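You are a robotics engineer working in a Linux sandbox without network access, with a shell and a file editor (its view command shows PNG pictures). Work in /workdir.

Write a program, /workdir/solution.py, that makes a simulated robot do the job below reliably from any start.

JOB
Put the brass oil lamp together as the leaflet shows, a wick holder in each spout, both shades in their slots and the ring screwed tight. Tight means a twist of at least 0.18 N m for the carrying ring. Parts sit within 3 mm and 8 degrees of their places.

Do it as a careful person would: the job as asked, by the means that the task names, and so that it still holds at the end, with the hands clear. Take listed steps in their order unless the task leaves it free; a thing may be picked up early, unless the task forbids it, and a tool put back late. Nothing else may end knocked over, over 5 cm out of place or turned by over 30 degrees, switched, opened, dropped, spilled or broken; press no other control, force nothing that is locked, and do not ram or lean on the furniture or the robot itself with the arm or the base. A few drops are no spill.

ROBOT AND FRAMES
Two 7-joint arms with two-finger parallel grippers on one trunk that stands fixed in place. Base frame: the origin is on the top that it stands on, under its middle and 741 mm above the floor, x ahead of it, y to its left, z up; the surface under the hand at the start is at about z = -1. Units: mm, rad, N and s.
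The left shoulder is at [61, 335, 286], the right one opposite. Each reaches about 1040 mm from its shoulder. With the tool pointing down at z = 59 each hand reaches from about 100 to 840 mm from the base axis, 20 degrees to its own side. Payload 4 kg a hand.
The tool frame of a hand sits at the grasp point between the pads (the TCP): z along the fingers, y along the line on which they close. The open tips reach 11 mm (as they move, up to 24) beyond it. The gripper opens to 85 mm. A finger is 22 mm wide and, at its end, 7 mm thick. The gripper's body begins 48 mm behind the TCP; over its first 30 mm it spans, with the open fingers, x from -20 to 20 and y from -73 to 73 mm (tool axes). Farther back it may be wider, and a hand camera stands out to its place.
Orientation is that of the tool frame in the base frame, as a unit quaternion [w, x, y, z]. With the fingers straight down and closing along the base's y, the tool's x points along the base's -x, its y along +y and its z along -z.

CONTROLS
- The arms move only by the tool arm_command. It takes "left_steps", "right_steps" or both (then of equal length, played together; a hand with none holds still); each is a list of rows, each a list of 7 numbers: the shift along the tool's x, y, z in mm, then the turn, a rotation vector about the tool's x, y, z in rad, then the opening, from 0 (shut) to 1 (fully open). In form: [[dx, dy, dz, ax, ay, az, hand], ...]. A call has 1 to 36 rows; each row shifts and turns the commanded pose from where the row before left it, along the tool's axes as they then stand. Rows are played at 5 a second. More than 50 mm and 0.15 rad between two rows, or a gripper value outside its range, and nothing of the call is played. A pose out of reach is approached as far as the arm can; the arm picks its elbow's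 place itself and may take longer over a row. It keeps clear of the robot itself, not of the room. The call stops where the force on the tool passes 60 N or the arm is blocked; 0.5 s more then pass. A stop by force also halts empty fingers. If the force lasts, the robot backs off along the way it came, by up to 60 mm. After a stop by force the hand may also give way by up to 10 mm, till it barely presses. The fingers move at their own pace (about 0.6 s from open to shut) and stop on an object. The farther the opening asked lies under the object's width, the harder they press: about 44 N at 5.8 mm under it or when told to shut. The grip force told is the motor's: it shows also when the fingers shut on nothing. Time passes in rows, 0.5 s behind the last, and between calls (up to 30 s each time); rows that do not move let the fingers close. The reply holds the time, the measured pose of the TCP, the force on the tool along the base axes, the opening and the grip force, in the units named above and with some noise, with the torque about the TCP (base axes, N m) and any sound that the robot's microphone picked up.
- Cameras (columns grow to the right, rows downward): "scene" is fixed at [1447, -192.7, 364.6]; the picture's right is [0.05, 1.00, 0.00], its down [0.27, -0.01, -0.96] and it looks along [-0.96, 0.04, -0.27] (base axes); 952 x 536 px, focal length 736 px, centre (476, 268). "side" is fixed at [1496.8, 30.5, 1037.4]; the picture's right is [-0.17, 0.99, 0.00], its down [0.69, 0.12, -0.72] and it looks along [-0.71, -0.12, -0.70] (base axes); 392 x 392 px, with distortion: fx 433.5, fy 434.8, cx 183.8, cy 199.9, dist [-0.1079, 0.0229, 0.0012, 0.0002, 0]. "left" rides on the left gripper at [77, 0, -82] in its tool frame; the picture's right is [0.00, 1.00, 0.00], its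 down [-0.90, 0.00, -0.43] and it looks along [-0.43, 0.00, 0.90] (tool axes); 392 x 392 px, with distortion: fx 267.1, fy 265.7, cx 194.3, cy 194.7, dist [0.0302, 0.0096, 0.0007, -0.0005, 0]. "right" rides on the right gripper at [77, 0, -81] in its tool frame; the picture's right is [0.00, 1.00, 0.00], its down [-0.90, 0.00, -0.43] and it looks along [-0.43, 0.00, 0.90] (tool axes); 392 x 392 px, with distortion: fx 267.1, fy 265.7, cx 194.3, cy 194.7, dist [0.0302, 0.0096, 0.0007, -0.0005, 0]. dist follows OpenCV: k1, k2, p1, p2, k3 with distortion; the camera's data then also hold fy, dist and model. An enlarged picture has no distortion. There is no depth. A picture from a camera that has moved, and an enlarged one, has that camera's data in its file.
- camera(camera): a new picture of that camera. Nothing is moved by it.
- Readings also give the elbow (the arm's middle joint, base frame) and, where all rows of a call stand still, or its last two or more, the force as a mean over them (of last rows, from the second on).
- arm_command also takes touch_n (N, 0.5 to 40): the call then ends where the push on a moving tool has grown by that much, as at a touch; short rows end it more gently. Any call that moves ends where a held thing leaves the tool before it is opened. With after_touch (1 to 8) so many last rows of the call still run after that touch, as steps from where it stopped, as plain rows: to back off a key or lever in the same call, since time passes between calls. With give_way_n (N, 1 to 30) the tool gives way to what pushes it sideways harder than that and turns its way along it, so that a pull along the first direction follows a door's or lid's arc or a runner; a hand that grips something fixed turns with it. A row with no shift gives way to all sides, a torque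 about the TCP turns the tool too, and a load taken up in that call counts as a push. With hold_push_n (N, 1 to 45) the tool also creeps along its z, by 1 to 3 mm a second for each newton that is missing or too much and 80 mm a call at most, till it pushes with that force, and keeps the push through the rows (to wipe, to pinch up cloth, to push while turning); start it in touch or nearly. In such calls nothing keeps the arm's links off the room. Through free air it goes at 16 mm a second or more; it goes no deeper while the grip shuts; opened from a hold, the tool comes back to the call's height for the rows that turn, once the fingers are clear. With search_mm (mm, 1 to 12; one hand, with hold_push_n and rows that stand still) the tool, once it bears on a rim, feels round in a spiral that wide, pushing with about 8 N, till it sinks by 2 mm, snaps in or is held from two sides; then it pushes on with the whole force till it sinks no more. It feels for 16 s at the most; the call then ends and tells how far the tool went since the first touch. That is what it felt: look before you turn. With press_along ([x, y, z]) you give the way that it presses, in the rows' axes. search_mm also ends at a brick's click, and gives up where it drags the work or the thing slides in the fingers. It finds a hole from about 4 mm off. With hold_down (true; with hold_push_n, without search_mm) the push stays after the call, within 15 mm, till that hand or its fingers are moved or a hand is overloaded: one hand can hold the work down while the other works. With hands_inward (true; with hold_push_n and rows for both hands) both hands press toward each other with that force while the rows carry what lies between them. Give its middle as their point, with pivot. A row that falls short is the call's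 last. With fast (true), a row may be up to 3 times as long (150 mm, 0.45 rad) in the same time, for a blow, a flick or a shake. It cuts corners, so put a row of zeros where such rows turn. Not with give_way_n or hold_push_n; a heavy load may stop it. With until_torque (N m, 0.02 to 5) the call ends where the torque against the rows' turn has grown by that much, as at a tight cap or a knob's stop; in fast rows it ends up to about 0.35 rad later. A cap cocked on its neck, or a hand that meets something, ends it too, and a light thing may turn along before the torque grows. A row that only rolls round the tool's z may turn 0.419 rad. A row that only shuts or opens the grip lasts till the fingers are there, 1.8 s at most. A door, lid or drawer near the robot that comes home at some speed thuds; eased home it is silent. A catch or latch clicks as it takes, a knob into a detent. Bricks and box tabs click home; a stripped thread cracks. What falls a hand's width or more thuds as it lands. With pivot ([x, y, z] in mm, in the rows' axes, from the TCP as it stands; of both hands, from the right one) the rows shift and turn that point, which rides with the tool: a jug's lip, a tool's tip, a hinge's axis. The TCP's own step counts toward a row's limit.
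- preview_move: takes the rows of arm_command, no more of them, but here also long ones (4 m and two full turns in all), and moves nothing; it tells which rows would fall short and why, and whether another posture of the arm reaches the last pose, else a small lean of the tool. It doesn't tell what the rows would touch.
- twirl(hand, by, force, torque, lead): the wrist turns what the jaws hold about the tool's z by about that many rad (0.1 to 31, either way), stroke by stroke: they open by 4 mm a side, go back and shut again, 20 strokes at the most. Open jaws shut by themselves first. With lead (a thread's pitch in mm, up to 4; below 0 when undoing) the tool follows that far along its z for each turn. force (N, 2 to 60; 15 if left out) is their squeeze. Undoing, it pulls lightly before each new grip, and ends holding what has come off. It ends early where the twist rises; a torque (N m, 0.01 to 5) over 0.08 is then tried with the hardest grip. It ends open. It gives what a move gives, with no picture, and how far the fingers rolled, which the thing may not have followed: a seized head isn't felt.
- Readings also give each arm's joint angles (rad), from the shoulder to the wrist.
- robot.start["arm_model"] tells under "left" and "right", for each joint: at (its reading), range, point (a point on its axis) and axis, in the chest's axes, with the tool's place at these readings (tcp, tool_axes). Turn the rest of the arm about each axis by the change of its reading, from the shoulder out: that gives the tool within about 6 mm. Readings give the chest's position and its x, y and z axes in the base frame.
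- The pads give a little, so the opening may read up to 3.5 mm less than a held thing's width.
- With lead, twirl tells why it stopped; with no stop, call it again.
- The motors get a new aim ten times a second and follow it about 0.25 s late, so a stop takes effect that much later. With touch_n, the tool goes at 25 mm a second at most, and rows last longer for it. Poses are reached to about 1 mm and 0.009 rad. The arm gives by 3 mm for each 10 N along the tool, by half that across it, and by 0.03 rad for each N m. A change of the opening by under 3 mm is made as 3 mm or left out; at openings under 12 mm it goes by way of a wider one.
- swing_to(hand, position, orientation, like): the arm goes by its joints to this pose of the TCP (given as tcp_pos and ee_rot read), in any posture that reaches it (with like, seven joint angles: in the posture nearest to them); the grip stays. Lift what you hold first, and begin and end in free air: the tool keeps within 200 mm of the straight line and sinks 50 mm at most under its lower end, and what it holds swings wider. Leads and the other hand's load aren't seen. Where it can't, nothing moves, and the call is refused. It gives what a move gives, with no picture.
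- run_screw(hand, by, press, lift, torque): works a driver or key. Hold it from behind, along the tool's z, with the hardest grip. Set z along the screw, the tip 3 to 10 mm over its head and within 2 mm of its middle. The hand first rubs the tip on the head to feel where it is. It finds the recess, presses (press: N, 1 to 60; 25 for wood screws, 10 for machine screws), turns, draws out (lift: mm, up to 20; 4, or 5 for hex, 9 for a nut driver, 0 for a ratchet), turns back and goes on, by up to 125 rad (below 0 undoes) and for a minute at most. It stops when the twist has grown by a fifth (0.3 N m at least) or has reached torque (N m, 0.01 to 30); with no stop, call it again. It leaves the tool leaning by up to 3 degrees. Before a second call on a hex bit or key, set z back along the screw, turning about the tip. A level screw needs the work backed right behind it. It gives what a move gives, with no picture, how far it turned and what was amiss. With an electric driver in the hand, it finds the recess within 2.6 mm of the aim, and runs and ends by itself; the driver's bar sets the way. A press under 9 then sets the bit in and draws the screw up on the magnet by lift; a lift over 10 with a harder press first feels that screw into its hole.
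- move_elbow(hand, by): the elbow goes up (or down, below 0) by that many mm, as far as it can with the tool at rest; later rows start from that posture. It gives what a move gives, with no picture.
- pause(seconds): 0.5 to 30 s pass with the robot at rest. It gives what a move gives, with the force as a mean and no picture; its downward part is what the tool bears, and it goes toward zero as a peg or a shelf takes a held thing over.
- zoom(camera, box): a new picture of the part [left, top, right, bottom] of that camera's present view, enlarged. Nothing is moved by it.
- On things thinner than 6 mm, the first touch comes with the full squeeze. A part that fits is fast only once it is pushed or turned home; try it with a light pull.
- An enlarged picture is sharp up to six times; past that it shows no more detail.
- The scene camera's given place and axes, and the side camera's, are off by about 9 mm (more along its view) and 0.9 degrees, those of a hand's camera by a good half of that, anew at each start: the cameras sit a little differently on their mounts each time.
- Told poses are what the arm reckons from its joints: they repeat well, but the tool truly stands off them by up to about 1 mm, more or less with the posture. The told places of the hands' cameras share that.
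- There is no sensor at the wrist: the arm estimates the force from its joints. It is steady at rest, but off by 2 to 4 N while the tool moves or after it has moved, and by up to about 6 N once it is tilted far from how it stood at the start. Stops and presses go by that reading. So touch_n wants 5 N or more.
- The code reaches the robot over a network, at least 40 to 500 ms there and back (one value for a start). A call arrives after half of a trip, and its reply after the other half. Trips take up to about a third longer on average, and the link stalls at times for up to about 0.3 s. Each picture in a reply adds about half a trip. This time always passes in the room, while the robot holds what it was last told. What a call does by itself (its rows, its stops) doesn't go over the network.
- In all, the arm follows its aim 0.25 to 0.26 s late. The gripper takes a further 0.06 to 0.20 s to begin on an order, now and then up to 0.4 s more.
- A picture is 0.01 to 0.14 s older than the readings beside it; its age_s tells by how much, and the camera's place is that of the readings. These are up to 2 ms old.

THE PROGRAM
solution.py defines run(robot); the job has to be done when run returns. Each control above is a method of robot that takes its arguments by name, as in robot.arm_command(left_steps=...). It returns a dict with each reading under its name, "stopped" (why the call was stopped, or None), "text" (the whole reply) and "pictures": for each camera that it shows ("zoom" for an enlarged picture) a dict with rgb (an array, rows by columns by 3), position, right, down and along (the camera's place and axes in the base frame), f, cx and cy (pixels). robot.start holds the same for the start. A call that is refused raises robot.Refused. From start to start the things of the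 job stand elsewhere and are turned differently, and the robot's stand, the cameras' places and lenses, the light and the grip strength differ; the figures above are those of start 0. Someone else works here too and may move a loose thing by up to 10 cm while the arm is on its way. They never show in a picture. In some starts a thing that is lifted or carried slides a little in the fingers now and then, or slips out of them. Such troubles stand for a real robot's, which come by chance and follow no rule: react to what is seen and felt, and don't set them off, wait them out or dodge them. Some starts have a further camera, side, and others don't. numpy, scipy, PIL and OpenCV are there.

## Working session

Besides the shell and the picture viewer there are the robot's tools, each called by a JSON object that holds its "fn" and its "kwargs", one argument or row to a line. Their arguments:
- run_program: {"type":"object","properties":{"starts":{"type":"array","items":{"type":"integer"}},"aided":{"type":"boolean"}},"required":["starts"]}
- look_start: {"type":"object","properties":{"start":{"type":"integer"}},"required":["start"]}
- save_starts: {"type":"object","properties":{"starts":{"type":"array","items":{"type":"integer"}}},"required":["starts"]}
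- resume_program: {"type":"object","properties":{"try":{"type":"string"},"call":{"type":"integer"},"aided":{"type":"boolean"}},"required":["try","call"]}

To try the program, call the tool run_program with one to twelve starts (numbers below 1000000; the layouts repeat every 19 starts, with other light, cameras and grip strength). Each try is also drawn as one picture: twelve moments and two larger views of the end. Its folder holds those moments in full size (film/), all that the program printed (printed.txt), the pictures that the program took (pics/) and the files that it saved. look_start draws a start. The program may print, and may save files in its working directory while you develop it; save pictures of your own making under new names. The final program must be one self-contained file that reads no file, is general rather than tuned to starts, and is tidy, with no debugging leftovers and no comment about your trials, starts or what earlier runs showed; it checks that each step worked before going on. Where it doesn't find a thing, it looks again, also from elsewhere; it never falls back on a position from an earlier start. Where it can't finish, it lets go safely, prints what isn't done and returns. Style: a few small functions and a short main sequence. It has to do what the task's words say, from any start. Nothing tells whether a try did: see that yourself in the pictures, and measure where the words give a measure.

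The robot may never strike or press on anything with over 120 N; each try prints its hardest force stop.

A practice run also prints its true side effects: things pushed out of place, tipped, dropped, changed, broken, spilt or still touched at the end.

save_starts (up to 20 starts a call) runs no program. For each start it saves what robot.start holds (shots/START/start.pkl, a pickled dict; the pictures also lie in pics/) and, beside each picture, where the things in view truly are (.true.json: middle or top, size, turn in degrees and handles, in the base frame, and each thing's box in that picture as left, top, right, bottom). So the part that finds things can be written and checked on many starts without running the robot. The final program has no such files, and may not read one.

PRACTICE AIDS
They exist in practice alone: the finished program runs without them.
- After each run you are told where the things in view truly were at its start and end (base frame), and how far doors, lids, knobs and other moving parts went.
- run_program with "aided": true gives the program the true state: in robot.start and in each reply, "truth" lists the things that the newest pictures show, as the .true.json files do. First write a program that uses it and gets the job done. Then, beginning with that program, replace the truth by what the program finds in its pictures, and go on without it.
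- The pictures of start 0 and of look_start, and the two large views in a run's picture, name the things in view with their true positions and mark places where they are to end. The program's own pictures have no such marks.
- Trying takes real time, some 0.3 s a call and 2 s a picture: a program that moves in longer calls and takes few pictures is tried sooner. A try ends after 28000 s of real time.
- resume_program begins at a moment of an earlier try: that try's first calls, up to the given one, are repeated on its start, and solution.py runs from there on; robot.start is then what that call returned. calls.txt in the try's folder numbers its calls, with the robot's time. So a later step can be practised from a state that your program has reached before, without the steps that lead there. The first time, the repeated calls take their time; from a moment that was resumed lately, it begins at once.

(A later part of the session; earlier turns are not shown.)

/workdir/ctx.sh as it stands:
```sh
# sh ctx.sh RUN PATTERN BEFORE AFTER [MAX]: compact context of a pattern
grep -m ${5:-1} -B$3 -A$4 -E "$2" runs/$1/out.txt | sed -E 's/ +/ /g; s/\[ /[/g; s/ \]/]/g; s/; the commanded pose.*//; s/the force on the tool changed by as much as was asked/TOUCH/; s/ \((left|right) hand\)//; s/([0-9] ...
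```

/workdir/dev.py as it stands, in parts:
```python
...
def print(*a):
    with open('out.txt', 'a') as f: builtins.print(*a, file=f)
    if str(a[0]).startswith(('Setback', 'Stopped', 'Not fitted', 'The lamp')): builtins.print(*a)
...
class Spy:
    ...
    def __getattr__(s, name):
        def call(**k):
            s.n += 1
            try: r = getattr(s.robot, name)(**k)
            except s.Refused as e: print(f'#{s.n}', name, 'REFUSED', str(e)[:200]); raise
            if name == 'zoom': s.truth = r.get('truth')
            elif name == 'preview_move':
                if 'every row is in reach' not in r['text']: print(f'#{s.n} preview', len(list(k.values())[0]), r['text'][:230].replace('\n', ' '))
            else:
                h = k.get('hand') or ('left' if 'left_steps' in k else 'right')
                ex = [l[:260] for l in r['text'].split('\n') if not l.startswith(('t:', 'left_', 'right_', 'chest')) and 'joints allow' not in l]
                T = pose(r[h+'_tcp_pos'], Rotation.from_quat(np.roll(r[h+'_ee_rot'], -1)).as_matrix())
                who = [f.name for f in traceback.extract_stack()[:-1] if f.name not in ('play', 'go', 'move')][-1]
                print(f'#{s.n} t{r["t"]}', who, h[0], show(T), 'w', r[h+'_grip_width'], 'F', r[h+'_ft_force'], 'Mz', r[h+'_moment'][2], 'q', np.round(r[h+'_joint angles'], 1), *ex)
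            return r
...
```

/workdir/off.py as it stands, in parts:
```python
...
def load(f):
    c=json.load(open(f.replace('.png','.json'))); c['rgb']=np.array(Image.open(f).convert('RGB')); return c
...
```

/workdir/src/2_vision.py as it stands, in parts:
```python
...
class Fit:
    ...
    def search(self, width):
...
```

```bash
cd /workdir; for s in 12 18; do echo "--- $s"; grep -nE "^#[0-9]+ t" runs/015_start$s/out.txt | python -c "
import sys,re
for l in sys.stdin:
    m=re.search(r'F \[([^\]]*)\].*q \[[^\]]*\](.*)',l); F=[float(x) for x in m[1].split(',')]
    ex=m[2].strip()
    if (ex and 'changed by as much' not in ex and 'The tool' not in ex and 'elbow' not in ex and 'push' not in ex) or max(map(abs,F))>14: print(re.sub(r' +',' ',l.split(' Mz')[0])[:150],ex[:90])
"; done; W=180 sh ctx.sh 015_start12 "did not get through" 6 0
```

```text
--- 12
198:#305 t542.8 travel r [ 479.8 -138.3 217.4] [100.12 -62.95 178.08] w 14.7 F [-1.3, 2.6, -2.5] the right upper arm leant on something, up to 59 N hardest press of base, trunk or arm so 
201:#307 t549.1 travel r [321.6 -3.7 37.4] [ 15.07 19.98 -179.91] w 14.7 F [-1.1, 0.7, 0.7] hardest press of base, trunk or arm so far: 54 N stops so far: 1
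203:#310 t551.7 put_down r [321.4 -5. 25.1] [ 15.11 19.66 179.7 ] w 14.7 F [-1.7, 1.4, 1.5] hardest press of base, trunk or arm so far: 54 N stops so far: 1
204:#311 t554.2 lower r [321.9 -4.4 17.3] [ 15.11 19.66 179.7 ] w 14.7 F [-2.5, 1.7, 7.4] hardest press of base, trunk or arm so far: 54 N stops so far: 1
205:#312 t556.1 stay r [321.8 -4.5 17.3] [ 15.11 19.66 179.7 ] w 27.6 F [-1.9, 2.9, 0.1] hardest press of base, trunk or arm so far: 54 N stops so far: 1
206:#314 t559.0 let_go r [341.2 1. 85.8] [ 15.11 19.66 179.7 ] w 27.6 F [-0.4, 1.0, -1.2] hardest press of base, trunk or arm so far: 54 N stops so far: 1
207:#316 t562.6 travel r [341.1 0.1 360. ] [ 15.17 19.73 -179.93] w 27.6 F [0.3, 2.0, -0.7] hardest press of base, trunk or arm so far: 54 N stops so far: 1
208:#317 t564.3 stay r [341.2 0.1 359.6] [ 15.05 19.73 -179.95] w 85.1 F [0.3, 2.0, -0.7] hardest press of base, trunk or arm so far: 54 N stops so far: 1
211:#323 t573.1 swing r [ 379.5 -560.2 380.1] [-29.91 0. 180. ] w 85.1 F [0.4, 1.6, -1.8] hardest press of base, trunk or arm so far: 54 N stops so far: 1
212:#327 t579.7 set_out l [363.6 6.9 76.5] [ 15.04 39.94 -179.67] w 27.6 F [1.8, 2.1, -1.0] hardest press of base, trunk or arm so far: 54 N stops so far: 1
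214:#330 t582.4 take l [346.5 -0. 54.1] [ 14.32 40.93 179.95] w 27.6 F [1.1, 2.1, -1.0] hardest press of base, trunk or arm so far: 54 N stops so far: 1
215:#332 t585.7 take l [327.1 -4.5 15.8] [ 14.32 40.93 179.95] w 27.6 F [2.4, 1.5, -2.0] hardest press of base, trunk or arm so far: 54 N stops so far: 1
216:#333 t587.1 stay l [327.3 -4.4 16.3] [ 14.32 40.93 179.95] w 14.7 F [2.4, 1.7, -1.3] hardest press of base, trunk or arm so far: 54 N stops so far: 1
217:#334 t589.4 take l [365.4 5.1 77.5] [ 14.32 40.82 179.93] w 14.7 F [2.6, 2.9, -2.3] hardest press of base, trunk or arm so far: 54 N stops so far: 1
219:#336 t595.5 travel l [483.4 -87.8 146.1] [-81.31 -50.09 179.61] w 14.7 F [3.1, 0.6, -1.4] hardest press of base, trunk or arm so far: 54 N stops so far: 1
222:#340 t599.4 settle l [ 488.2 -123.1 134.6] [-81.56 -49.27 179.87] w 14.7 F [2.8, 1.0, -2.7] hardest press of base, trunk or arm so far: 54 N stops so far: 1
223:#341 t601.4 lower l [ 488.4 -122.8 125.5] [-81.6 -49.35 179.98] w 14.7 F [3.1, 0.2, -0.1] hardest press of base, trunk or arm so far: 54 N stops so far: 1
224:#342 t602.5 lower l [ 488.4 -122.9 125.3] [ -81.76 -49.47 -179.87] w 14.7 F [2.5, 0.7, 1.7] hardest press of base, trunk or arm so far: 54 N stops so far: 1
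226:#344 t622.1 stay l [ 488.1 -123.1 123.3] [ -81.63 -49.64 -179.94] w 14.7 F [-1.2, 2.6, 7.7] the left tool went since the first touch: [0.0, 0.0, -0.9] hardest press of base, trunk or
228:#346 t623.9 fit_part l [ 490.2 -121.9 140. ] [ -81.05 -48.86 -179.7 ] w 14.7 F [2.4, 0.6, -1.6] hardest press of base, trunk or arm so far: 54 N stops so far: 1
229:#348 t627.8 travel l [482.4 -88.1 143.6] [-81.65 -49.46 179.91] w 14.7 F [3.1, 0.4, -2.4] hardest press of base, trunk or arm so far: 54 N stops so far: 1
232:#352 t632.4 settle l [ 489.6 -123.7 136.7] [-81.71 -46.4 179.8 ] w 14.7 F [3.1, 1.0, -1.8] hardest press of base, trunk or arm so far: 54 N stops so far: 1
233:#353 t633.5 settle l [ 489.6 -123.6 136.9] [-81.65 -46.36 179.86] w 14.7 F [3.0, 1.2, -1.8] hardest press of base, trunk or arm so far: 54 N stops so far: 1
234:#354 t634.5 settle l [ 489.3 -124.6 136.7] [-81.71 -46.4 179.8 ] w 14.7 F [3.1, 1.2, -2.1] hardest press of base, trunk or arm so far: 54 N stops so far: 1
235:#355 t636.7 lower l [ 488.7 -124.3 126.9] [-81.65 -46.36 179.86] w 14.7 F [2.7, 1.5, -2.0] hardest press of base, trunk or arm so far: 54 N stops so far: 1
236:#356 t637.7 lower l [ 488.6 -124.1 126.3] [-81.65 -46.36 179.86] w 14.7 F [3.0, 1.0, -1.0] hardest press of base, trunk or arm so far: 54 N stops so far: 1
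239:#358 t641.3 stay l [ 489.1 -124.2 124.5] [-81. -46.51 179.4 ] w 27.6 F [2.5, 0.9, -0.9] hardest press of base, trunk or arm so far: 54 N stops so far: 1
240:#360 t643.7 let_go l [482.9 -81.2 181.6] [-80.99 -46.49 179.57] w 27.6 F [3.0, -0.1, -1.9] hardest press of base, trunk or arm so far: 54 N stops so far: 1
242:#362 t649.4 raise_elbow l [482.9 -81.6 181.2] [-81.11 -46.49 179.45] w 27.6 F [1.7, -0.1, -1.7] hardest press of base, trunk or arm so far: 54 N stops so far: 1
245:#364 t653.8 travel l [482. -82.3 360.2] [ -81.61 -46.35 -179.62] w 27.6 F [2.4, 0.9, -1.5] hardest press of base, trunk or arm so far: 54 N stops so far: 1
246:#365 t658.6 swing l [379.4 560.2 379.6] [ 30.02 0.03 179.89] w 27.6 F [1.1, 0.8, -1.1] hardest press of base, trunk or arm so far: 54 N stops so far: 1
247:#369 t665.3 set_out r [ 675.5 -271.5 81.3] [ -15.13 -29.91 -179.88] w 62.3 F [0.0, -0.5, -4.1] hardest press of base, trunk or arm so far: 54 N stops so far: 1
249:#372 t667.9 take r [ 688.3 -275.6 55.6] [-15.1 -29.92 179.99] w 62.3 F [-1.6, -1.0, -3.6] hardest press of base, trunk or arm so far: 54 N stops so far: 1
250:#374 t671.0 take r [ 703.1 -279.6 14.9] [-14.75 -30.18 179.93] w 62.3 F [0.7, 0.1, -2.1] hardest press of base, trunk or arm so far: 54 N stops so far: 1
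251:#375 t673.0 stay r [ 703.1 -279.5 14.7] [-14.75 -30.18 179.93] w 48.8 F [0.5, -0.2, -2.2] hardest press of base, trunk or arm so far: 54 N stops so far: 1
252:#376 t675.5 take r [ 673.7 -271.8 81.8] [-14.75 -30.18 179.93] w 48.8 F [-1.4, 1.3, -3.9] hardest press of base, trunk or arm so far: 54 N stops so far: 1
254:#378 t680.1 travel r [ 399.3 -110.7 240.5] [-35.74 -30.06 179.7 ] w 48.8 F [0.7, 0.2, -1.4] hardest press of base, trunk or arm so far: 54 N stops so far: 1
257:#382 t684.5 settle r [ 427.2 -131.3 230. ] [ -36.19 -30.35 -179.58] w 48.8 F [-0.3, 0.6, -0.7] hardest press of base, trunk or arm so far: 54 N stops so far: 1
258:#383 t685.6 settle r [ 427.4 -131.2 229.7] [ -36.07 -30.36 -179.62] w 48.8 F [0.0, 0.4, -0.7] hardest press of base, trunk or arm so far: 54 N stops so far: 1
259:#384 t686.7 settle r [ 425.9 -132. 230.6] [ -36.07 -30.36 -179.62] w 48.8 F [0.8, 0.2, -1.3] hardest press of base, trunk or arm so far: 54 N stops so far: 1
260:#385 t687.8 settle r [ 426. -132. 230.5] [ -36.07 -30.36 -179.62] w 48.8 F [0.9, 0.2, -1.3] hardest press of base, trunk or arm so far: 54 N stops so far: 1
261:#386 t691.7 lower r [ 426. -131.4 201.8] [ -36.1 -30.63 -179.65] w 48.8 F [2.0, -1.8, -0.9] hardest press of base, trunk or arm so far: 54 N stops so far: 1
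262:#387 t695.2 lower r [ 426.2 -131.1 141.4] [ -36.19 -30.66 -179.74] w 48.8 F [0.7, -1.9, -2.2] hardest press of base, trunk or arm so far: 54 N stops so far: 1
265:#389 t698.9 stay r [ 425.3 -130.2 135. ] [ -36.05 -30.5 -179.7 ] w 62.3 F [0.4, -0.8, -1.1] hardest press of base, trunk or arm so far: 54 N stops so far: 1
266:#391 t701.3 let_go r [ 400.6 -112.8 201.7] [ -36.07 -30.36 -179.62] w 62.3 F [0.2, -0.7, -2.7] hardest press of base, trunk or arm so far: 54 N stops so far: 1
270:#396 t709.0 set_out r [ 585.8 -392.6 87.1] [-136.71 -25.25 -179.95] w 29.2 F [0.6, 2.1, 1.8] hardest press of base, trunk or arm so far: 54 N stops so far: 1
272:#399 t711.5 take r [ 578. -397.5 60.1] [-136.44 -24.79 179.79] w 29.2 F [0.7, 1.1, 0.6] hardest press of base, trunk or arm so far: 54 N stops so far: 1
273:#401 t714.8 take r [ 567.7 -406.8 17.6] [-137.08 -25.21 -179.98] w 29.2 F [-0.2, 3.3, 0.2] hardest press of base, trunk or arm so far: 54 N stops so far: 1
274:#402 t716.3 stay r [ 567.8 -406.7 17.8] [-137.08 -25.21 -179.98] w 16.1 F [-0.1, 3.2, 0.1] hardest press of base, trunk or arm so far: 54 N stops so far: 1
275:#403 t718.6 take r [ 585. -391.3 83.3] [-136.7 -24.59 -179.69] w 0.0 F [-1.7, 1.9, -3.3] hardest press of base, trunk or arm so far: 54 N stops so far: 1 stopped in row 8 (right h
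279:#404 t719.9 stay r [ 585. -391.4 83.3] [-136.7 -24.59 -179.69] w 28.8 F [-1.7, 1.9, -3.2] hardest press of base, trunk or arm so far: 54 N stops so far: 1
280:#406 t722.5 let_go r [ 602.5 -373.9 153.3] [-136.83 -24.5 -179.62] w 28.8 F [-0.6, 2.1, -1.3] hardest press of base, trunk or arm so far: 54 N stops so far: 1
281:#408 t726.2 travel r [ 569.9 -401.6 359.4] [-136.45 -24.69 179.84] w 28.8 F [-0.5, 3.5, 0.8] hardest press of base, trunk or arm so far: 54 N stops so far: 1
282:#409 t727.9 stay r [ 570. -401.5 359. ] [-136.45 -24.69 179.84] w 85.1 F [-0.5, 3.5, 0.8] hardest press of base, trunk or arm so far: 54 N stops so far: 1
285:#420 t738.5 set_out r [ 605.4 -386.9 86.8] [-127.57 -24.99 -179.69] w 28.8 F [-2.7, 1.6, 0.1] hardest press of base, trunk or arm so far: 54 N stops so far: 1
287:#423 t741.0 take r [ 598.3 -397.5 60.2] [-126.86 -25.06 179.74] w 28.8 F [-0.4, 1.7, 1.4] hardest press of base, trunk or arm so far: 54 N stops so far: 1
288:#425 t744.2 take r [ 590.2 -407.2 17.8] [-126.89 -25.11 179.85] w 28.8 F [-1.4, 2.1, 3.4] hardest press of base, trunk or arm so far: 54 N stops so far: 1
289:#426 t745.7 stay r [ 590.4 -407.3 17.9] [-127.14 -24.9 -179.73] w 16.1 F [-0.5, 1.5, 3.0] hardest press of base, trunk or arm so far: 54 N stops so far: 1
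290:#427 t748.0 take r [ 605.8 -387.4 87.4] [-126.93 -24.94 179.8 ] w 16.1 F [-0.1, 2.8, -1.7] hardest press of base, trunk or arm so far: 54 N stops so far: 1
292:#429 t752.9 travel r [ 442. -100.3 242.8] [ -51.35 -24.73 -179.76] w 16.1 F [-0.4, 0.8, -3.2] hardest press of base, trunk or arm so far: 54 N stops so far: 1
295:#433 t757.2 settle r [ 425.5 -130.1 234.1] [ -48.11 -25.05 -179.43] w 16.1 F [-0.1, 1.0, -5.5] hardest press of base, trunk or arm so far: 54 N stops so far: 1
296:#434 t761.0 lower r [ 425.5 -130.1 206.6] [ -48.19 -24.98 -179.57] w 16.1 F [-0.7, 1.9, -1.2] hardest press of base, trunk or arm so far: 54 N stops so far: 1
297:#435 t763.9 lower r [ 425.6 -130.2 159.1] [ -48.1 -24.94 -179.48] w 16.1 F [-1.4, 0.7, -2.3] hardest press of base, trunk or arm so far: 54 N stops so far: 1
298:#436 t766.0 lower r [ 426. -130. 151.6] [ -48.19 -24.98 -179.57] w 16.1 F [-0.5, -0.4, -0.5] hardest press of base, trunk or arm so far: 54 N stops so far: 1
300:#437 t767.4 stay r [ 426.8 -130.5 150.6] [ -48.06 -25.14 -179.66] w 28.8 F [0.3, -0.5, -0.9] hardest press of base, trunk or arm so far: 54 N stops so far: 1
301:#439 t769.8 let_go r [ 409.3 -112.5 220.3] [ -48.09 -25.09 -179.55] w 28.8 F [1.4, -0.1, -4.8] hardest press of base, trunk or arm so far: 54 N stops so far: 1
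305:#442 t775.6 travel r [ 410. -112.2 360.4] [-47.92 -24.8 179.9 ] w 28.8 F [1.6, 1.6, -3.4] hardest press of base, trunk or arm so far: 54 N stops so far: 1
306:#443 t781.8 swing r [ 379.7 -560.3 379.8] [-30.27 -0.25 179.95] w 28.8 F [-0.1, 0.2, -1.3] hardest press of base, trunk or arm so far: 54 N stops so far: 1
307:#447 t789.5 set_out l [ 327.9 -272.8 107.4] [-45.16 -20.09 179.99] w 41.6 F [2.0, 0.3, -1.0] hardest press of base, trunk or arm so far: 54 N stops so far: 1
309:#450 t792.1 take l [ 335.9 -279.2 80.9] [ -44.64 -20.04 -179.99] w 41.6 F [1.7, 0.6, -1.3] hardest press of base, trunk or arm so far: 54 N stops so far: 1
310:#452 t795.4 take l [ 343.1 -287.1 35.8] [-45.15 -19.99 179.95] w 41.6 F [2.0, 0.7, -1.9] hardest press of base, trunk or arm so far: 54 N stops so far: 1
311:#453 t797.2 stay l [ 343.3 -286.9 36.2] [ -45.18 -20.05 -179.89] w 27.1 F [2.2, 0.6, -1.8] hardest press of base, trunk or arm so far: 54 N stops so far: 1
312:#455 t799.8 take l [ 334.2 -276.9 90.4] [-45.18 -19.54 179.78] w 27.1 F [1.6, 0.4, -1.8] hardest press of base, trunk or arm so far: 54 N stops so far: 1
314:#456 t801.6 stay l [ 334.2 -277. 90.5] [-45.08 -19.65 179.8 ] w 33.6 F [1.7, 0.4, -0.9] hardest press of base, trunk or arm so far: 54 N stops so far: 1
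315:#457 t802.9 stay l [ 334.2 -277. 90.4] [-45.08 -19.65 179.8 ] w 33.6 F [1.8, 0.3, -0.7] hardest press of base, trunk or arm so far: 54 N stops so far: 1
316:#458 t804.2 stay l [ 334.3 -276.9 90.4] [-45.08 -19.65 179.8 ] w 0.0 F [1.8, 0.4, -0.9] hardest press of base, trunk or arm so far: 54 N stops so far: 1
320:#459 t805.7 stay l [ 334.2 -277. 90.4] [-45.08 -19.65 179.8 ] w 41.6 F [1.7, 0.4, -1.0] hardest press of base, trunk or arm so far: 54 N stops so far: 1
321:#461 t809.1 let_go l [ 319.4 -262.9 160.9] [-45.07 -19.55 179.76] w 41.6 F [0.6, 0.4, -1.1] hardest press of base, trunk or arm so far: 54 N stops so far: 1
322:#463 t812.8 travel l [ 318.5 -262.9 360.6] [-45.18 -19.54 179.78] w 41.6 F [2.3, 0.5, -1.7] hardest press of base, trunk or arm so far: 54 N stops so far: 1
323:#464 t814.3 stay l [ 318.4 -263. 360.7] [-45.24 -19.67 179.83] w 85.1 F [2.3, 0.6, -1.5] hardest press of base, trunk or arm so far: 54 N stops so far: 1
326:#472 t826.1 swing l [379.6 559.5 379.6] [ 29.91 0.11 -179.97] w 85.1 F [0.9, 0.4, -1.5] hardest press of base, trunk or arm so far: 54 N stops so far: 1
327:#476 t833.1 set_out r [ 328.9 -257.9 78.1] [ 106.15 39.91 -179.85] w 40.7 F [0.9, 1.1, -1.5] hardest press of base, trunk or arm so far: 54 N stops so far: 1
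329:#479 t835.7 take r [ 336. -279.5 53.2] [ 107.1 40.25 -179.45] w 40.7 F [0.1, 1.8, -1.2] hardest press of base, trunk or arm so far: 54 N stops so far: 1
330:#481 t838.8 take r [ 342.8 -296.7 15.7] [106.64 40.12 179.85] w 40.7 F [1.2, 0.9, -0.3] hardest press of base, trunk or arm so far: 54 N stops so far: 1
331:#482 t840.2 stay r [ 342.8 -296.6 16. ] [106.64 40.12 179.85] w 28.1 F [1.6, 1.2, -0.2] hardest press of base, trunk or arm so far: 54 N stops so far: 1
332:#483 t842.6 take r [ 329.7 -260.4 76.7] [106.64 40.12 179.85] w 28.1 F [0.6, -0.3, -3.7] hardest press of base, trunk or arm so far: 54 N stops so far: 1
334:#485 t848.7 travel r [ 426.8 -193.1 262. ] [ 87.24 -50.31 179.77] w 28.1 F [1.2, 1.0, -2.7] hardest press of base, trunk or arm so far: 54 N stops so far: 1
337:#489 t853.4 settle r [ 428.3 -143.2 250.7] [ 89.37 -49.52 176.72] w 28.1 F [-0.8, 1.0, -2.6] hardest press of base, trunk or arm so far: 54 N stops so far: 1
338:#490 t857.1 lower r [ 427.9 -143.4 226.1] [ 89.47 -49.37 176.5 ] w 28.1 F [-2.4, 0.6, -1.4] hardest press of base, trunk or arm so far: 54 N stops so far: 1
339:#491 t859.6 lower r [ 427.7 -143.7 188.9] [ 89.52 -49.44 176.38] w 28.1 F [2.1, -0.7, -1.5] hardest press of base, trunk or arm so far: 54 N stops so far: 1
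342:#493 t863.3 stay r [ 426.7 -142.7 182.3] [ 89.48 -49.55 176.67] w 40.7 F [-0.4, 0.1, -1.5] hardest press of base, trunk or arm so far: 54 N stops so far: 1
343:#495 t866.0 let_go r [ 422.9 -189.2 236.9] [ 89.47 -49.37 176.5 ] w 40.7 F [1.6, 0.9, -2.7] hardest press of base, trunk or arm so far: 54 N stops so far: 1
345:#497 t870.2 raise_elbow r [ 423.4 -188.9 237. ] [ 89.43 -49.48 176.78] w 40.7 F [0.1, -0.1, -1.9] hardest press of base, trunk or arm so far: 54 N stops so far: 1
348:#501 t877.5 set_out r [147.7 216.6 75.6] [ 119.86 -39.8 -179.92] w 44.9 F [-2.1, 0.8, 0.3] hardest press of base, trunk or arm so far: 54 N stops so far: 1
< truncated lines 96-438 >
...8 380.4] [ 28.54 -26. 179.95] w 84.8 F [1.3, -1.2, 0.5] hardest press of base, trunk or arm so far: 43 N stops so far: 1
441:#565 t969.0 survey r [ 169.8 -132.6 381. ] [ 3.2 4.48 179.78] w 84.8 F [-0.6, -0.5, 0.2] hardest press of base, trunk or arm so far: 43 N stops so far: 1
443:#571 t976.4 swing r [ 379.8 -559.8 380.9] [-29.8 0.22 179.94] w 84.8 F [-1.1, 0.2, 1.1] hardest press of base, trunk or arm so far: 43 N stops so far: 1
444:#573 t979.8 survey l [372.9 117.8 382.5] [ 1.45 -21.56 179.72] w 84.8 F [-0.9, -0.2, 0.0] hardest press of base, trunk or arm so far: 43 N stops so far: 1
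445:#578 t985.2 survey l [196.2 251.8 379.5] [ 51.48 2.66 179.76] w 84.8 F [0.0, -1.3, -0.2] hardest press of base, trunk or arm so far: 43 N stops so far: 1
446:#585 t996.0 swing l [379.8 559.8 379.8] [ 30.13 -0.05 179.75] w 84.8 F [-1.4, -3.1, -0.6] hardest press of base, trunk or arm so far: 43 N stops so far: 1
447:#587 t997.7 survey r [ 359.7 -542.5 379.2] [ -25.45 -11.53 -179.99] w 84.8 F [1.0, -0.8, -1.0] hardest press of base, trunk or arm so far: 43 N stops so far: 1
448:#593 t1003.2 survey r [ 625.5 -394.8 380. ] [ -16.06 -22.11 -179.91] w 84.8 F [-0.1, 0.1, -1.4] hardest press of base, trunk or arm so far: 43 N stops so far: 1
449:#596 t1007.0 survey r [ 441. -205.1 379.6] [-26.75 -23.06 179.79] w 84.8 F [0.5, -0.2, -1.4] hardest press of base, trunk or arm so far: 43 N stops so far: 1
450:#601 t1010.7 survey r [ 219.2 -186.3 380.1] [ -26.35 -0.03 -179.64] w 84.8 F [-0.3, 0.4, 0.5] hardest press of base, trunk or arm so far: 43 N stops so far: 1
455:#611 t1049.8 set_out r [169.3 154.1 95.8] [ 74.36 10.25 -178.7 ] w 58.9 F [-0.8, 0.2, 0.4] hardest press of base, trunk or arm so far: 43 N stops so far: 1
457:#614 t1054.1 take r [169.8 148.9 69.5] [ 73.55 6.86 178.68] w 58.9 F [-0.6, 0.0, -0.9] hardest press of base, trunk or arm so far: 43 N stops so far: 1
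458:#616 t1057.4 take r [169. 145.4 24.7] [ 73.55 6.86 178.68] w 58.9 F [-0.7, -0.8, 1.5] hardest press of base, trunk or arm so far: 43 N stops so far: 1
459:#617 t1059.3 stay r [169.1 145.4 24.6] [ 73.55 6.86 178.68] w 46.1 F [-0.7, -0.8, 1.5] hardest press of base, trunk or arm so far: 43 N stops so far: 1
460:#618 t1061.7 take r [170.6 151.4 99.7] [ 73.57 6.93 179.16] w 46.1 F [-0.1, 0.9, -0.9] hardest press of base, trunk or arm so far: 43 N stops so far: 1
462:#620 t1065.6 travel r [442.4 8.1 35.4] [ 60.07 -5.27 179.73] w 46.1 F [-0.3, -0.2, 1.0] hardest press of base, trunk or arm so far: 43 N stops so far: 1
464:#623 t1067.9 put_down r [441.3 9. 24.4] [ 59.58 -5.3 179.34] w 46.1 F [-1.1, -0.8, -0.5] hardest press of base, trunk or arm so far: 43 N stops so far: 1
466:#625 t1071.2 stay r [441.6 9.6 20.2] [ 59.57 -5.2 179.4 ] w 58.9 F [-0.8, -1.3, 0.8] hardest press of base, trunk or arm so far: 43 N stops so far: 1
467:#627 t1073.7 let_go r [438.9 5.3 95.8] [ 59.58 -5.3 179.34] w 58.9 F [0.0, -0.5, 0.7] hardest press of base, trunk or arm so far: 43 N stops so far: 1
470:#629 t1077.3 travel r [439.1 5.4 359.7] [ 59.63 -5.05 -179.72] w 58.9 F [0.6, -0.3, -0.1] hardest press of base, trunk or arm so far: 43 N stops so far: 1
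471:#630 t1080.7 swing r [ 379.8 -560.3 380.3] [ -30.13 0.06 -179.78] w 58.9 F [-0.3, 0.1, -0.2] hardest press of base, trunk or arm so far: 43 N stops so far: 1
477:#642 t1119.9 set_out l [462.4 44.2 85.8] [ 59.74 35.04 179.99] w 58.9 F [-1.6, 0.2, 0.1] hardest press of base, trunk or arm so far: 43 N stops so far: 1
479:#645 t1122.6 take l [453. 26. 62.8] [ 59.91 32.56 -179.46] w 58.9 F [-2.3, 0.3, 1.4] hardest press of base, trunk or arm so far: 43 N stops so far: 1
480:#647 t1125.7 take l [443.6 11.4 23.6] [ 59.16 32.46 179.99] w 58.9 F [-2.3, -1.0, 1.9] hardest press of base, trunk or arm so far: 43 N stops so far: 1
481:#648 t1127.5 stay l [443.7 11.7 26.2] [ 58.93 32.4 179.76] w 0.0 F [-2.7, 0.0, 4.6] hardest press of base, trunk or arm so far: 43 N stops so far: 1
485:#649 t1129.3 stay l [443.8 11.7 26.4] [ 59. 32.43 179.78] w 58.9 F [-2.1, 0.1, -0.3] hardest press of base, trunk or arm so far: 43 N stops so far: 1
486:#651 t1131.6 let_go l [460.4 39.5 89.7] [ 59.31 32.38 -179.86] w 58.9 F [-1.4, -0.6, -1.2] hardest press of base, trunk or arm so far: 43 N stops so far: 1
487:#653 t1135.1 travel l [460.6 39.9 359.5] [ 59.23 32.35 -179.78] w 58.9 F [-1.5, 0.0, -1.3] hardest press of base, trunk or arm so far: 43 N stops so far: 1
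488:#654 t1136.5 stay l [460.6 39.9 359.2] [ 59.21 32.5 -179.83] w 84.8 F [-1.5, 0.0, -1.4] hardest press of base, trunk or arm so far: 43 N stops so far: 1
489:#663 t1155.7 swing l [380.1 560.1 380.2] [ 30.02 0.06 179.78] w 84.8 F [-0.4, -1.9, -0.5] hardest press of base, trunk or arm so far: 43 N stops so far: 1
490:#665 t1159.3 survey l [372.5 112. 377.5] [ -27.61 -16.03 -179.73] w 84.8 F [-1.6, -0.3, 0.0] hardest press of base, trunk or arm so far: 43 N stops so far: 1
491:#671 t1165.8 survey l [174.3 155.9 380.9] [ 21.32 2.22 179.95] w 84.8 F [0.1, -0.8, 0.8] hardest press of base, trunk or arm so far: 43 N stops so far: 1
492:#674 t1171.6 swing l [380.7 560.2 379.9] [ 29.8 0.03 179.89] w 84.8 F [-0.7, -2.2, 0.5] hardest press of base, trunk or arm so far: 43 N stops so far: 1
493:#676 t1173.5 survey r [ 296.9 -455. 378.7] [-31.09 -18.24 179.7 ] w 85.1 F [0.4, -0.7, -0.1] hardest press of base, trunk or arm so far: 43 N stops so far: 1
494:#685 t1182.1 survey r [ 660.2 -322.7 381.2] [ 20.1 -26.57 -179.89] w 85.1 F [1.0, -0.4, 0.6] hardest press of base, trunk or arm so far: 43 N stops so far: 1
495:#688 t1185.5 survey r [432.6 -76.4 379.7] [ -22.36 -27.83 -179.93] w 85.1 F [1.7, 0.5, -1.8] hardest press of base, trunk or arm so far: 43 N stops so far: 1
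496:#692 t1189.2 survey r [ 230. -263. 379.5] [ 6.54 0.79 -179.73] w 85.1 F [-0.4, 0.6, 0.2] hardest press of base, trunk or arm so far: 43 N stops so far: 1
498:#695 t1195.0 swing r [ 380.4 -560.3 380.3] [ -30.02 -0.22 -179.94] w 85.1 F [-0.1, 0.7, 1.0] hardest press of base, trunk or arm so far: 43 N stops so far: 1
499:#697 t1198.8 survey l [364. 197.1 379.2] [-26.4 -16.57 179.87] w 84.8 F [-2.2, -0.2, -0.1] hardest press of base, trunk or arm so far: 43 N stops so far: 1
500:#702 t1204.4 survey l [178.5 121.6 379.2] [ 43.94 3.19 -179.95] w 84.8 F [-0.6, -1.0, 0.2] hardest press of base, trunk or arm so far: 43 N stops so far: 1
501:#705 t1211.5 swing l [380. 559.7 380. ] [ 30.27 0.25 179.95] w 84.8 F [-0.6, -1.6, -1.8] hardest press of base, trunk or arm so far: 43 N stops so far: 1
502:#707 t1213.3 survey r [ 316.1 -496.7 379.9] [-12.53 -17.13 179.91] w 85.1 F [0.2, -0.7, 0.1] hardest press of base, trunk or arm so far: 43 N stops so far: 1
503:#719 t1223.2 survey r [ 673.2 -400.2 379.5] [ 23.83 -22.32 -179.76] w 85.1 F [0.9, -0.1, -0.5] hardest press of base, trunk or arm so far: 43 N stops so far: 1
504:#722 t1227.5 survey r [ 468.1 -149.2 379.1] [-26.93 -29.14 179.7 ] w 85.1 F [0.4, -0.1, -1.6] hardest press of base, trunk or arm so far: 43 N stops so far: 1
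505:#725 t1230.7 survey r [ 231.8 -122.9 381.5] [ 16.49 8. 180. ] w 85.1 F [-0.9, -0.1, 1.8] hardest press of base, trunk or arm so far: 43 N stops so far: 1
509:#730 t1239.4 swing r [ 380.1 -560.4 379.1] [ -29.8 -0.05 -179.75] w 85.1 F [0.5, 0.7, 1.0] hardest press of base, trunk or arm so far: 43 N stops so far: 1
510:#734 t1246.3 set_out l [472.5 64.7 77.2] [ 63.23 43.91 178.98] w 58.9 F [-1.2, -0.6, 0.0] hardest press of base, trunk or arm so far: 43 N stops so far: 1
512:#737 t1250.0 take l [467.1 44.8 42. ] [ 63.1 52.76 -179.17] w 58.9 F [-1.9, 1.7, -2.2] hardest press of base, trunk or arm so far: 43 N stops so far: 1
514:#741 t1255.1 take l [478.3 66.8 60.1] [ 63.25 52.71 -178.54] w 58.9 F [-0.7, 0.2, -1.1] hardest press of base, trunk or arm so far: 43 N stops so far: 1
518:#743 t1258.6 travel l [477.2 65.4 360.4] [ 61.74 52.42 179.49] w 58.9 F [-1.5, -0.3, -1.7] hardest press of base, trunk or arm so far: 43 N stops so far: 1
519:#744 t1260.0 stay l [477.3 65.4 360.2] [ 61.79 52.51 179.58] w 84.8 F [-1.5, -0.3, -1.8] hardest press of base, trunk or arm so far: 43 N stops so far: 1
520:#748 t1268.7 swing l [379.5 560.5 380.2] [ 30.27 0.14 179.92] w 84.8 F [0.1, -4.2, -0.6] hardest press of base, trunk or arm so far: 43 N stops so far: 1
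521:#750 t1273.0 survey l [381.4 93.1 378.4] [ 14.74 -21.51 -179.99] w 84.8 F [-0.8, -1.5, -1.6] hardest press of base, trunk or arm so far: 43 N stops so far: 1
522:#757 t1281.2 survey l [185. 205.9 380.5] [ 47.12 6.11 -179.96] w 84.8 F [0.5, -3.0, -1.3] hardest press of base, trunk or arm so far: 43 N stops so far: 1
523:#762 t1287.6 swing l [380.4 560.1 379.6] [ 30.13 -0.19 179.83] w 84.8 F [0.3, -2.9, -1.0] hardest press of base, trunk or arm so far: 43 N stops so far: 1
524:#764 t1289.8 survey r [ 283. -456.5 379.8] [-63.96 -19.55 179.99] w 85.1 F [0.8, 0.0, -1.8] hardest press of base, trunk or arm so far: 43 N stops so far: 1
525:#768 t1295.2 survey r [ 666.8 -381.1 380. ] [-10.04 -21.77 179.94] w 85.1 F [0.4, -0.4, -1.4] hardest press of base, trunk or arm so far: 43 N stops so far: 1
526:#771 t1298.7 survey r [ 410.2 -114.3 379.8] [ 20.25 -23.54 179.9 ] w 85.1 F [1.5, 0.4, 0.2] hardest press of base, trunk or arm so far: 43 N stops so far: 1
527:#774 t1301.5 survey r [ 239.3 -245.1 380. ] [ 16.44 1.26 -179.93] w 85.1 F [0.2, 0.8, -0.3] hardest press of base, trunk or arm so far: 43 N stops so far: 1
532:#779 t1337.7 swing r [ 379.9 -558.9 380.9] [ -29.91 0.03 -179.89] w 85.1 F [1.1, -0.3, 0.3] hardest press of base, trunk or arm so far: 43 N stops so far: 1
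533:#783 t1344.2 set_out l [458.6 33.2 93.7] [ 59.4 13.36 -179.78] w 58.9 F [-0.9, -2.2, -0.1] hardest press of base, trunk or arm so far: 43 N stops so far: 1
535:#786 t1346.5 take l [456.2 20.5 69.6] [ 60.02 6.19 -176.95] w 58.9 F [-0.3, -1.7, -0.2] hardest press of base, trunk or arm so far: 43 N stops so far: 1
536:#788 t1349.5 take l [453.3 18.3 24.8] [ 59.51 6.2 -176.98] w 58.9 F [-0.7, -0.5, 1.0] hardest press of base, trunk or arm so far: 43 N stops so far: 1
537:#789 t1350.9 stay l [453.4 18.6 25. ] [ 59.53 5.92 -176.48] w 0.0 F [-0.2, -2.0, 0.0] hardest press of base, trunk or arm so far: 43 N stops so far: 1
541:#790 t1352.5 stay l [453.2 18.6 24.7] [ 59.53 5.92 -176.48] w 58.9 F [-0.9, -1.6, -0.7] hardest press of base, trunk or arm so far: 43 N stops so far: 1
542:#792 t1355.0 let_go l [459.3 22.4 100.5] [ 59.52 5.93 -176.74] w 58.9 F [-1.3, -1.8, -1.1] hardest press of base, trunk or arm so far: 43 N stops so far: 1
543:#794 t1358.6 travel l [459.1 22.1 359.4] [ 59.29 5.9 -179.94] w 58.9 F [-0.4, -0.7, -1.8] hardest press of base, trunk or arm so far: 43 N stops so far: 1
544:#795 t1360.0 stay l [459.1 22. 359.4] [ 59.29 5.9 -179.94] w 84.8 F [-0.4, -0.7, -2.0] hardest press of base, trunk or arm so far: 43 N stops so far: 1
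545:#803 t1372.0 swing l [380.6 560.3 379.7] [ 30.02 -0.05 179.75] w 84.8 F [0.1, -2.3, -1.1] hardest press of base, trunk or arm so far: 43 N stops so far: 1
546:#805 t1376.6 survey l [426.7 36. 378.5] [ -12.64 -23.75 -179.57] w 84.8 F [-0.5, -1.8, -1.7] hardest press of base, trunk or arm so far: 43 N stops so far: 1
547:#809 t1382.9 survey l [238.1 253.9 378.6] [ 18.53 0.75 179.66] w 84.8 F [-0.2, -0.6, -1.4] hardest press of base, trunk or arm so far: 43 N stops so far: 1
548:#815 t1392.9 swing l [380.3 559.2 379.6] [ 29.91 0. 180. ] w 84.8 F [-1.5, -0.9, -1.3] hardest press of base, trunk or arm so far: 43 N stops so far: 1
549:#817 t1394.6 survey r [ 325.3 -604. 380. ] [-35.43 -14.64 179.85] w 85.1 F [1.5, 0.2, -0.3] hardest press of base, trunk or arm so far: 43 N stops so far: 1
550:#822 t1401.2 survey r [ 625. -427.7 378.3] [ -18.62 -24.2 -179.89] w 85.1 F [1.3, 0.7, -1.3] hardest press of base, trunk or arm so far: 43 N stops so far: 1
551:#825 t1405.2 survey r [ 454.9 -163. 380.8] [ -3.34 -27.79 -179.88] w 85.1 F [1.0, -1.0, -0.1] hardest press of base, trunk or arm so far: 43 N stops so far: 1
552:#828 t1408.2 survey r [ 182.3 -165.4 380.4] [ -16.21 2.33 -179.87] w 85.1 F [-0.2, -0.1, 0.6] hardest press of base, trunk or arm so far: 43 N stops so far: 1
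556:#833 t1418.8 swing r [ 380.1 -560.3 379.9] [-30.02 -0.03 179.89] w 85.1 F [0.4, 0.5, 0.1] hardest press of base, trunk or arm so far: 43 N stops so far: 1
561:#841 t1457.3 set_out r [452.1 9.3 95.7] [ 70.15 -8.06 179.1 ] w 58.3 F [0.6, 0.5, 1.4] hardest press of base, trunk or arm so far: 43 N stops so far: 1
563:#844 t1459.6 take r [455. 11.1 64.6] [ 70.06 -8.06 179.11] w 58.3 F [0.9, -0.2, 0.5] hardest press of base, trunk or arm so far: 43 N stops so far: 1
564:#846 t1462.5 take r [457.2 15.2 20.7] [ 70.03 -8.32 179.49] w 58.3 F [-0.1, 0.3, 0.7] hardest press of base, trunk or arm so far: 43 N stops so far: 1
565:#847 t1464.2 stay r [457.3 16.8 25.4] [ 70.21 -8.13 179.19] w 0.0 F [-0.3, 0.4, 6.7] hardest press of base, trunk or arm so far: 43 N stops so far: 1
569:#848 t1466.2 stay r [457. 16.4 25.3] [ 70.19 -8.01 179.42] w 58.3 F [0.8, 0.6, 0.1] hardest press of base, trunk or arm so far: 43 N stops so far: 1
570:#850 t1468.5 let_go r [453.4 7. 96.3] [ 70.2 -8.51 179.34] w 58.3 F [0.2, 0.1, -0.4] hardest press of base, trunk or arm so far: 43 N stops so far: 1
571:#852 t1472.0 travel r [453.8 8.2 359.7] [ 70.14 -8.28 -179.79] w 58.3 F [0.6, -0.1, 0.0] hardest press of base, trunk or arm so far: 43 N stops so far: 1
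572:#853 t1473.4 stay r [453.8 8.1 359.4] [ 70.14 -8.28 -179.79] w 85.1 F [0.6, -0.2, 0.1] hardest press of base, trunk or arm so far: 43 N stops so far: 1
575:#856 t1478.5 swing r [ 379.7 -560.5 380.1] [ -30.27 0.06 -179.78] w 85.1 F [0.6, 0.1, 0.6] hardest press of base, trunk or arm so far: 43 N stops so far: 1
580:#864 t1517.9 set_out l [504.5 50.4 82.1] [ 59.62 41.26 179.05] w 58.9 F [-2.8, -0.6, 0.4] hardest press of base, trunk or arm so far: 43 N stops so far: 1
585:#867 t1523.4 travel l [504. 50.4 359.4] [ 60. 41.31 179.9 ] w 58.9 F [-1.8, -0.3, -1.3] hardest press of base, trunk or arm so far: 43 N stops so far: 1
586:#868 t1524.8 stay l [504.1 50.6 359.5] [ 60. 41.31 179.9 ] w 84.8 F [-1.9, -0.2, -1.3] hardest press of base, trunk or arm so far: 43 N stops so far: 1
587:#877 t1543.5 swing l [379.9 559.6 379.9] [ 30.27 0. 180. ] w 84.8 F [-0.2, -2.3, -2.1] hardest press of base, trunk or arm so far: 43 N stops so far: 1
#299 t528.8 take r [235.2 202.7 59.8] [95.5 20.6 179.9] w 27.6 F [-2.0, 0.0, 0.3]
#301 t532.0 take r [236.1 191.3 17.8] [95.5 20.6 179.9] w 27.6 F [-1.2, 0.5, 1.4]
#302 t533.5 stay r [236.1 191.4 17.6] [95.5 20.6 179.9] w 14.7 F [-1.1, 0.5, 1.4]
#303 t535.9 take r [234. 213.2 88.4] [95.7 20.8 -179.7] w 14.7 F [0.8, -0.2, -2.2]
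 took [238.4 168.8 -2.2] [-86.4 89.2 177.9] err [0.6 -0.7 -0.4] true yaw -175.0 tilt 90 pic 83 q [0.4 0.5 0.9]
#305 t542.8 travel r [479.8 -138.3 217.4] [100.1 -62.9 178.0] w 14.7 F [-1.3, 2.6, -2.5] the right upper arm leant on something, up to 59 N hardest press of base, trunk or arm so f
 !! advance the right hand did not get through
```

```bash
cd /workdir; cat > tk.py <<'EOF'
"""true track of a thing through a run's pictures: python tk.py RUN NAME"""
import sys,pickle,numpy as np
L=pickle.load(open(f'runs/{sys.argv[1]}/log.pkl','rb')); seen=[]
for i,c in enumerate(L):
    for t in c['truth'] or []:
        if t['name'].endswith(sys.argv[2]):
            v=np.r_[t['centre'],t['tilt']]
            if not any(abs(v-o).max()<=2 for o in seen): seen.append(v); print(f"p{i} t{c['t']:.0f} {c['tag']} {c['side'][0]}",*np.round(t['centre']).astype(int),'y',round(t['yaw']),'t',round(t['tilt']),end=' | ')
print()
EOF
python tk.py 015_start12 leaflet; python tk.py 015_start18 leaflet; for s in 4 12 14 15 17 18 10; do echo -n "s$s "; python tk.py 015_start$s "lamp shade"; done
```

```text
p0 t10 calibrate l 299 -520 123 y 133 t 0 | p147 t1262 look_around l 285 -550 123 y 126 t 0 | 
p0 t9 calibrate l 331 -597 130 y 139 t 0 | p68 t501 look_around r 329 -603 130 y 138 t 0 | 
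s4 p0 t9 calibrate l 258 21 35 y 130 t 0 | p0 t9 calibrate l 211 76 35 y 130 t 0 | p310 t1580 look_in_hand r 480 -316 189 y -156 t 0 | p312 t1607 look_in_hand r 490 -310 183 y -155 t 3 | 
s12 p0 t10 calibrate l 389 80 30 y 131 t 0 | p0 t10 calibrate l 342 134 30 y 131 t 0 | p137 t1176 look_in_hand r 373 -71 184 y 132 t 0 | p139 t1191 sits r 381 -79 160 y 132 t 0 | p141 t1220 look_around r 459 91 -8 y 31 t 90 | p172 t1327 look_around r 939 250 -748 y 112 t 90 | 
s14 p0 t9 calibrate l 223 65 38 y 128 t 0 | p0 t9 calibrate l 179 122 38 y 128 t 0 | p124 t958 look_around r 108 154 0 y -24 t 90 | p128 t978 look_in_hand r 356 -205 193 y 115 t 0 | p130 t988 sits r 342 -210 168 y 115 t 0 | p205 t1182 look_in_hand l 438 -40 20 y -30 t 87 | p206 t1227 take l 437 -40 0 y -30 t 90 | p207 t1238 look_in_hand l 358 61 19 y -30 t 92 | p208 t1279 take l 358 62 0 y -31 t 90 | p209 t1292 look_in_hand l 437 -39 19 y -30 t 92 | p210 t1312 look_around l 439 -37 0 y -30 t 90 | 
s15 p0 t9 calibrate l 289 5 38 y 143 t 0 | p0 t9 calibrate l 232 48 38 y 143 t 0 | p147 t1025 look_around r 262 22 36 y 138 t 86 | p149 t1050 look_around r 290 5 38 y 132 t 6 | p149 t1050 look_around r 246 5 10 y -128 t 86 | p152 t1075 look_in_hand r 379 -120 193 y 144 t 0 | p154 t1086 sits r 367 -117 168 y 148 t 0 | 
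s17 p0 t9 calibrate l 191 111 34 y 136 t 0 | p0 t9 calibrate l 139 161 34 y 136 t 0 | p141 t1052 look_in_hand r 215 -55 188 y 158 t 0 | p143 t1061 sits r 211 -37 164 y 146 t 0 | p170 t1161 look_in_hand r 321 -110 188 y 146 t 0 | p172 t1170 sits r 329 -117 164 y 146 t 1 | 
s18 p0 t9 calibrate l 221 67 37 y 158 t 0 | p0 t9 calibrate l 155 95 37 y 158 t 0 | p90 t866 look_in_hand r 349 -127 190 y 110 t 0 | p90 t866 look_in_hand r 154 91 37 y 162 t 12 | p92 t876 sits r 354 -138 167 y 109 t 0 | p94 t905 look_around r 165 130 8 y 164 t 106 | p141 t1066 look_in_hand r 437 -2 16 y 151 t 93 | p142 t1120 take l 436 -1 -1 y 150 t 90 | p143 t1136 look_around l 447 7 -1 y 153 t 90 | p212 t1360 look_around l 452 2 -1 y 159 t 90 | p236 t1473 look_around r 474 -6 -1 y 152 t 90 | 
s10 p0 t9 calibrate l 202 67 35 y 125 t 0 | p0 t9 calibrate l 161 126 35 y 125 t 0 | p114 t979 look_in_hand r 413 -152 190 y 84 t 0 | p116 t988 sits r 397 -150 165 y 83 t 0 | p118 t1011 look_around r 199 67 35 y 125 t 6 | p122 t1034 look_in_hand l 414 6 190 y 84 t 1 | p124 t1044 sits l 413 -7 165 y 85 t 0 | 
```

```bash
cd /workdir; sed -i "s/if not l.startswith(('t:', 'left_', 'right_', 'chest'))/if not l.startswith(('t:', 'left_', 'right_', 'chest', 'hardest', 'stops so'))/" dev.py; for f in runs/01[2-5]*/out.txt; do sed -i -E 's/ hardest press of base, trunk or arm so far: [0-9]+ N//; s/ stops so far: [0-9]+//' $f; done; grep -H "leant" runs/01[1-5]*/out.txt | tr -s ' ' | sed -E 's/ w .* q / q /; s/runs.//; s/.out.txt//' | cut -c1-260 | head; for s in 12 18; do grep -B8 -m1 leant runs/015_start$s/out.txt | grep "^#" | tail -3 | head -2| tr -s ' ' | sed -E 's/ w .* q / q /' | cut -c1-200; done; python - <<'EOF'
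import pickle
st=pickle.load(open('/workdir/shots/0/start.pkl','rb')); print(str(st['arm_model']['right'])[:1200])
EOF
```

```text
015_start12:#305 t542.8 travel r [ 479.8 -138.3 217.4] [100.12 -62.95 178.08] q [-0.9 1.4 -1.5 1.7 0.4 0.9 1.3] the right upper arm leant on something, up to 59 N stopped in row 24 (right hand): the arm was blocked (upper arm on something outside); the command
015_start12:#693 t1232.8 set_out r [491.4 26.1 204.9] [106.67 -54.68 175.01] q [-0.4 1.5 -1.7 1.6 0.9 0.9 0.7] the right upper arm leant on something, up to 63 N stopped in row 30 (right hand): the arm was blocked (upper arm on something outside); the commande
015_start12:#695 t1236.6 travel r [491. 25.9 360.1] [ 102.77 -54.81 -179.95] q [-0.4 1.3 -1.9 1.4 0.7 1.2 0.7] the right upper arm leant on something, up to 34 N
015_start12:#701 t1243.0 set_out r [495.2 24.8 224.3] [113.19 -58.1 177.54] q [-0.4 1.5 -1.8 1.5 0.8 1.1 0.9] the right upper arm leant on something, up to 68 N stopped in row 8 (right hand): the arm was blocked (upper arm on something outside); the commanded 
015_start18:#291 t487.5 take r [ 693.5 -452.6 90.2] [ -35.48 -12.99 -117.56] q [-1.1 1.4 -1.1 1.4 0. 0.6 0.3] the right upper arm leant on something, up to 44 N stopped in row 11 (right hand): the arm was blocked (upper arm on something outside); the commanded
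015_start4:#668 t956.2 take r [ 815. -291.1 65.6] [ -48.43 -11.86 -116.38] q [-0.8 1.5 -1.1 1.4 0.4 -0. -0.3] the right upper arm leant on something, up to 28 N stopped in row 11 (right hand): the arm was blocked (upper arm on something outside); the commanded
015_start4:#669 t957.5 stay r [ 814.8 -290.4 65. ] [ -48.43 -11.86 -116.38] q [-0.8 1.5 -1.1 1.4 0.4 -0. -0.3] the right upper arm leant on something, up to 11 N
#302 t533.5 stay r [236.1 191.4 17.6] [ 95.59 20.63 179.95] q [ 1.1 1.2 -0.6 1. 0.7 1.5 0. ]
#303 t535.9 take r [234. 213.2 88.4] [ 95.73 20.87 -179.77] q [ 1.1 1.2 -0.6 0.8 0.6 1.7 0.1]
#288 t481.9 take r [ 722.1 -430.1 24.8] [ -13.28 -24.95 -179.53] q [-0.2 0.9 -0. 1.5 0.2 0.3 -0.3]
#289 t483.3 stay r [ 722.1 -430.2 25.2] [ -13.25 -25.07 -179.64] q [-0.2 0.9 -0. 1.5 0.2 0.3 -0.3]
{'at': [-0.73775, 0.73269, -1.505, 1.65928, 0.73705, 1.45962, 2.2965], 'range': [[-3.05433, 3.05433], [-2.19911, 2.19911], [-3.05433, 3.05433], [0.03491, 2.53073], [-3.05433, 3.05433], [-2.04204, 2.04204], [-3.05433, 3.05433]], 'point': [[60.0, -330.0, -128.3], [56.4, -334.0, 0.0], [156.2, -433.3, 156.4], [257.1, -524.5, 317.1], [391.6, -366.2, 298.5], [461.5, -287.5, 286.9], [461.6, -287.3, 119.4]], 'axis': [[0.0, 0.0, 1.0], [0.6726, 0.74, 0.0], [-0.4949, 0.4499, -0.7434], [-0.5047, 0.5477, 0.6674], [-0.6609, -0.7425, 0.1096], [-0.747, 0.6648, -0.0009], [-0.0015, -0.0004, 1.0]], 'slides': [False, False, False, False, False, False, False], 'tcp': [461.9, -287.2, -22.6], 'tool_axes': [[-1.0, 0.0014, -0.0015], [0.0014, 1.0, 0.0004], [0.0015, 0.0004, -1.0]]}
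```

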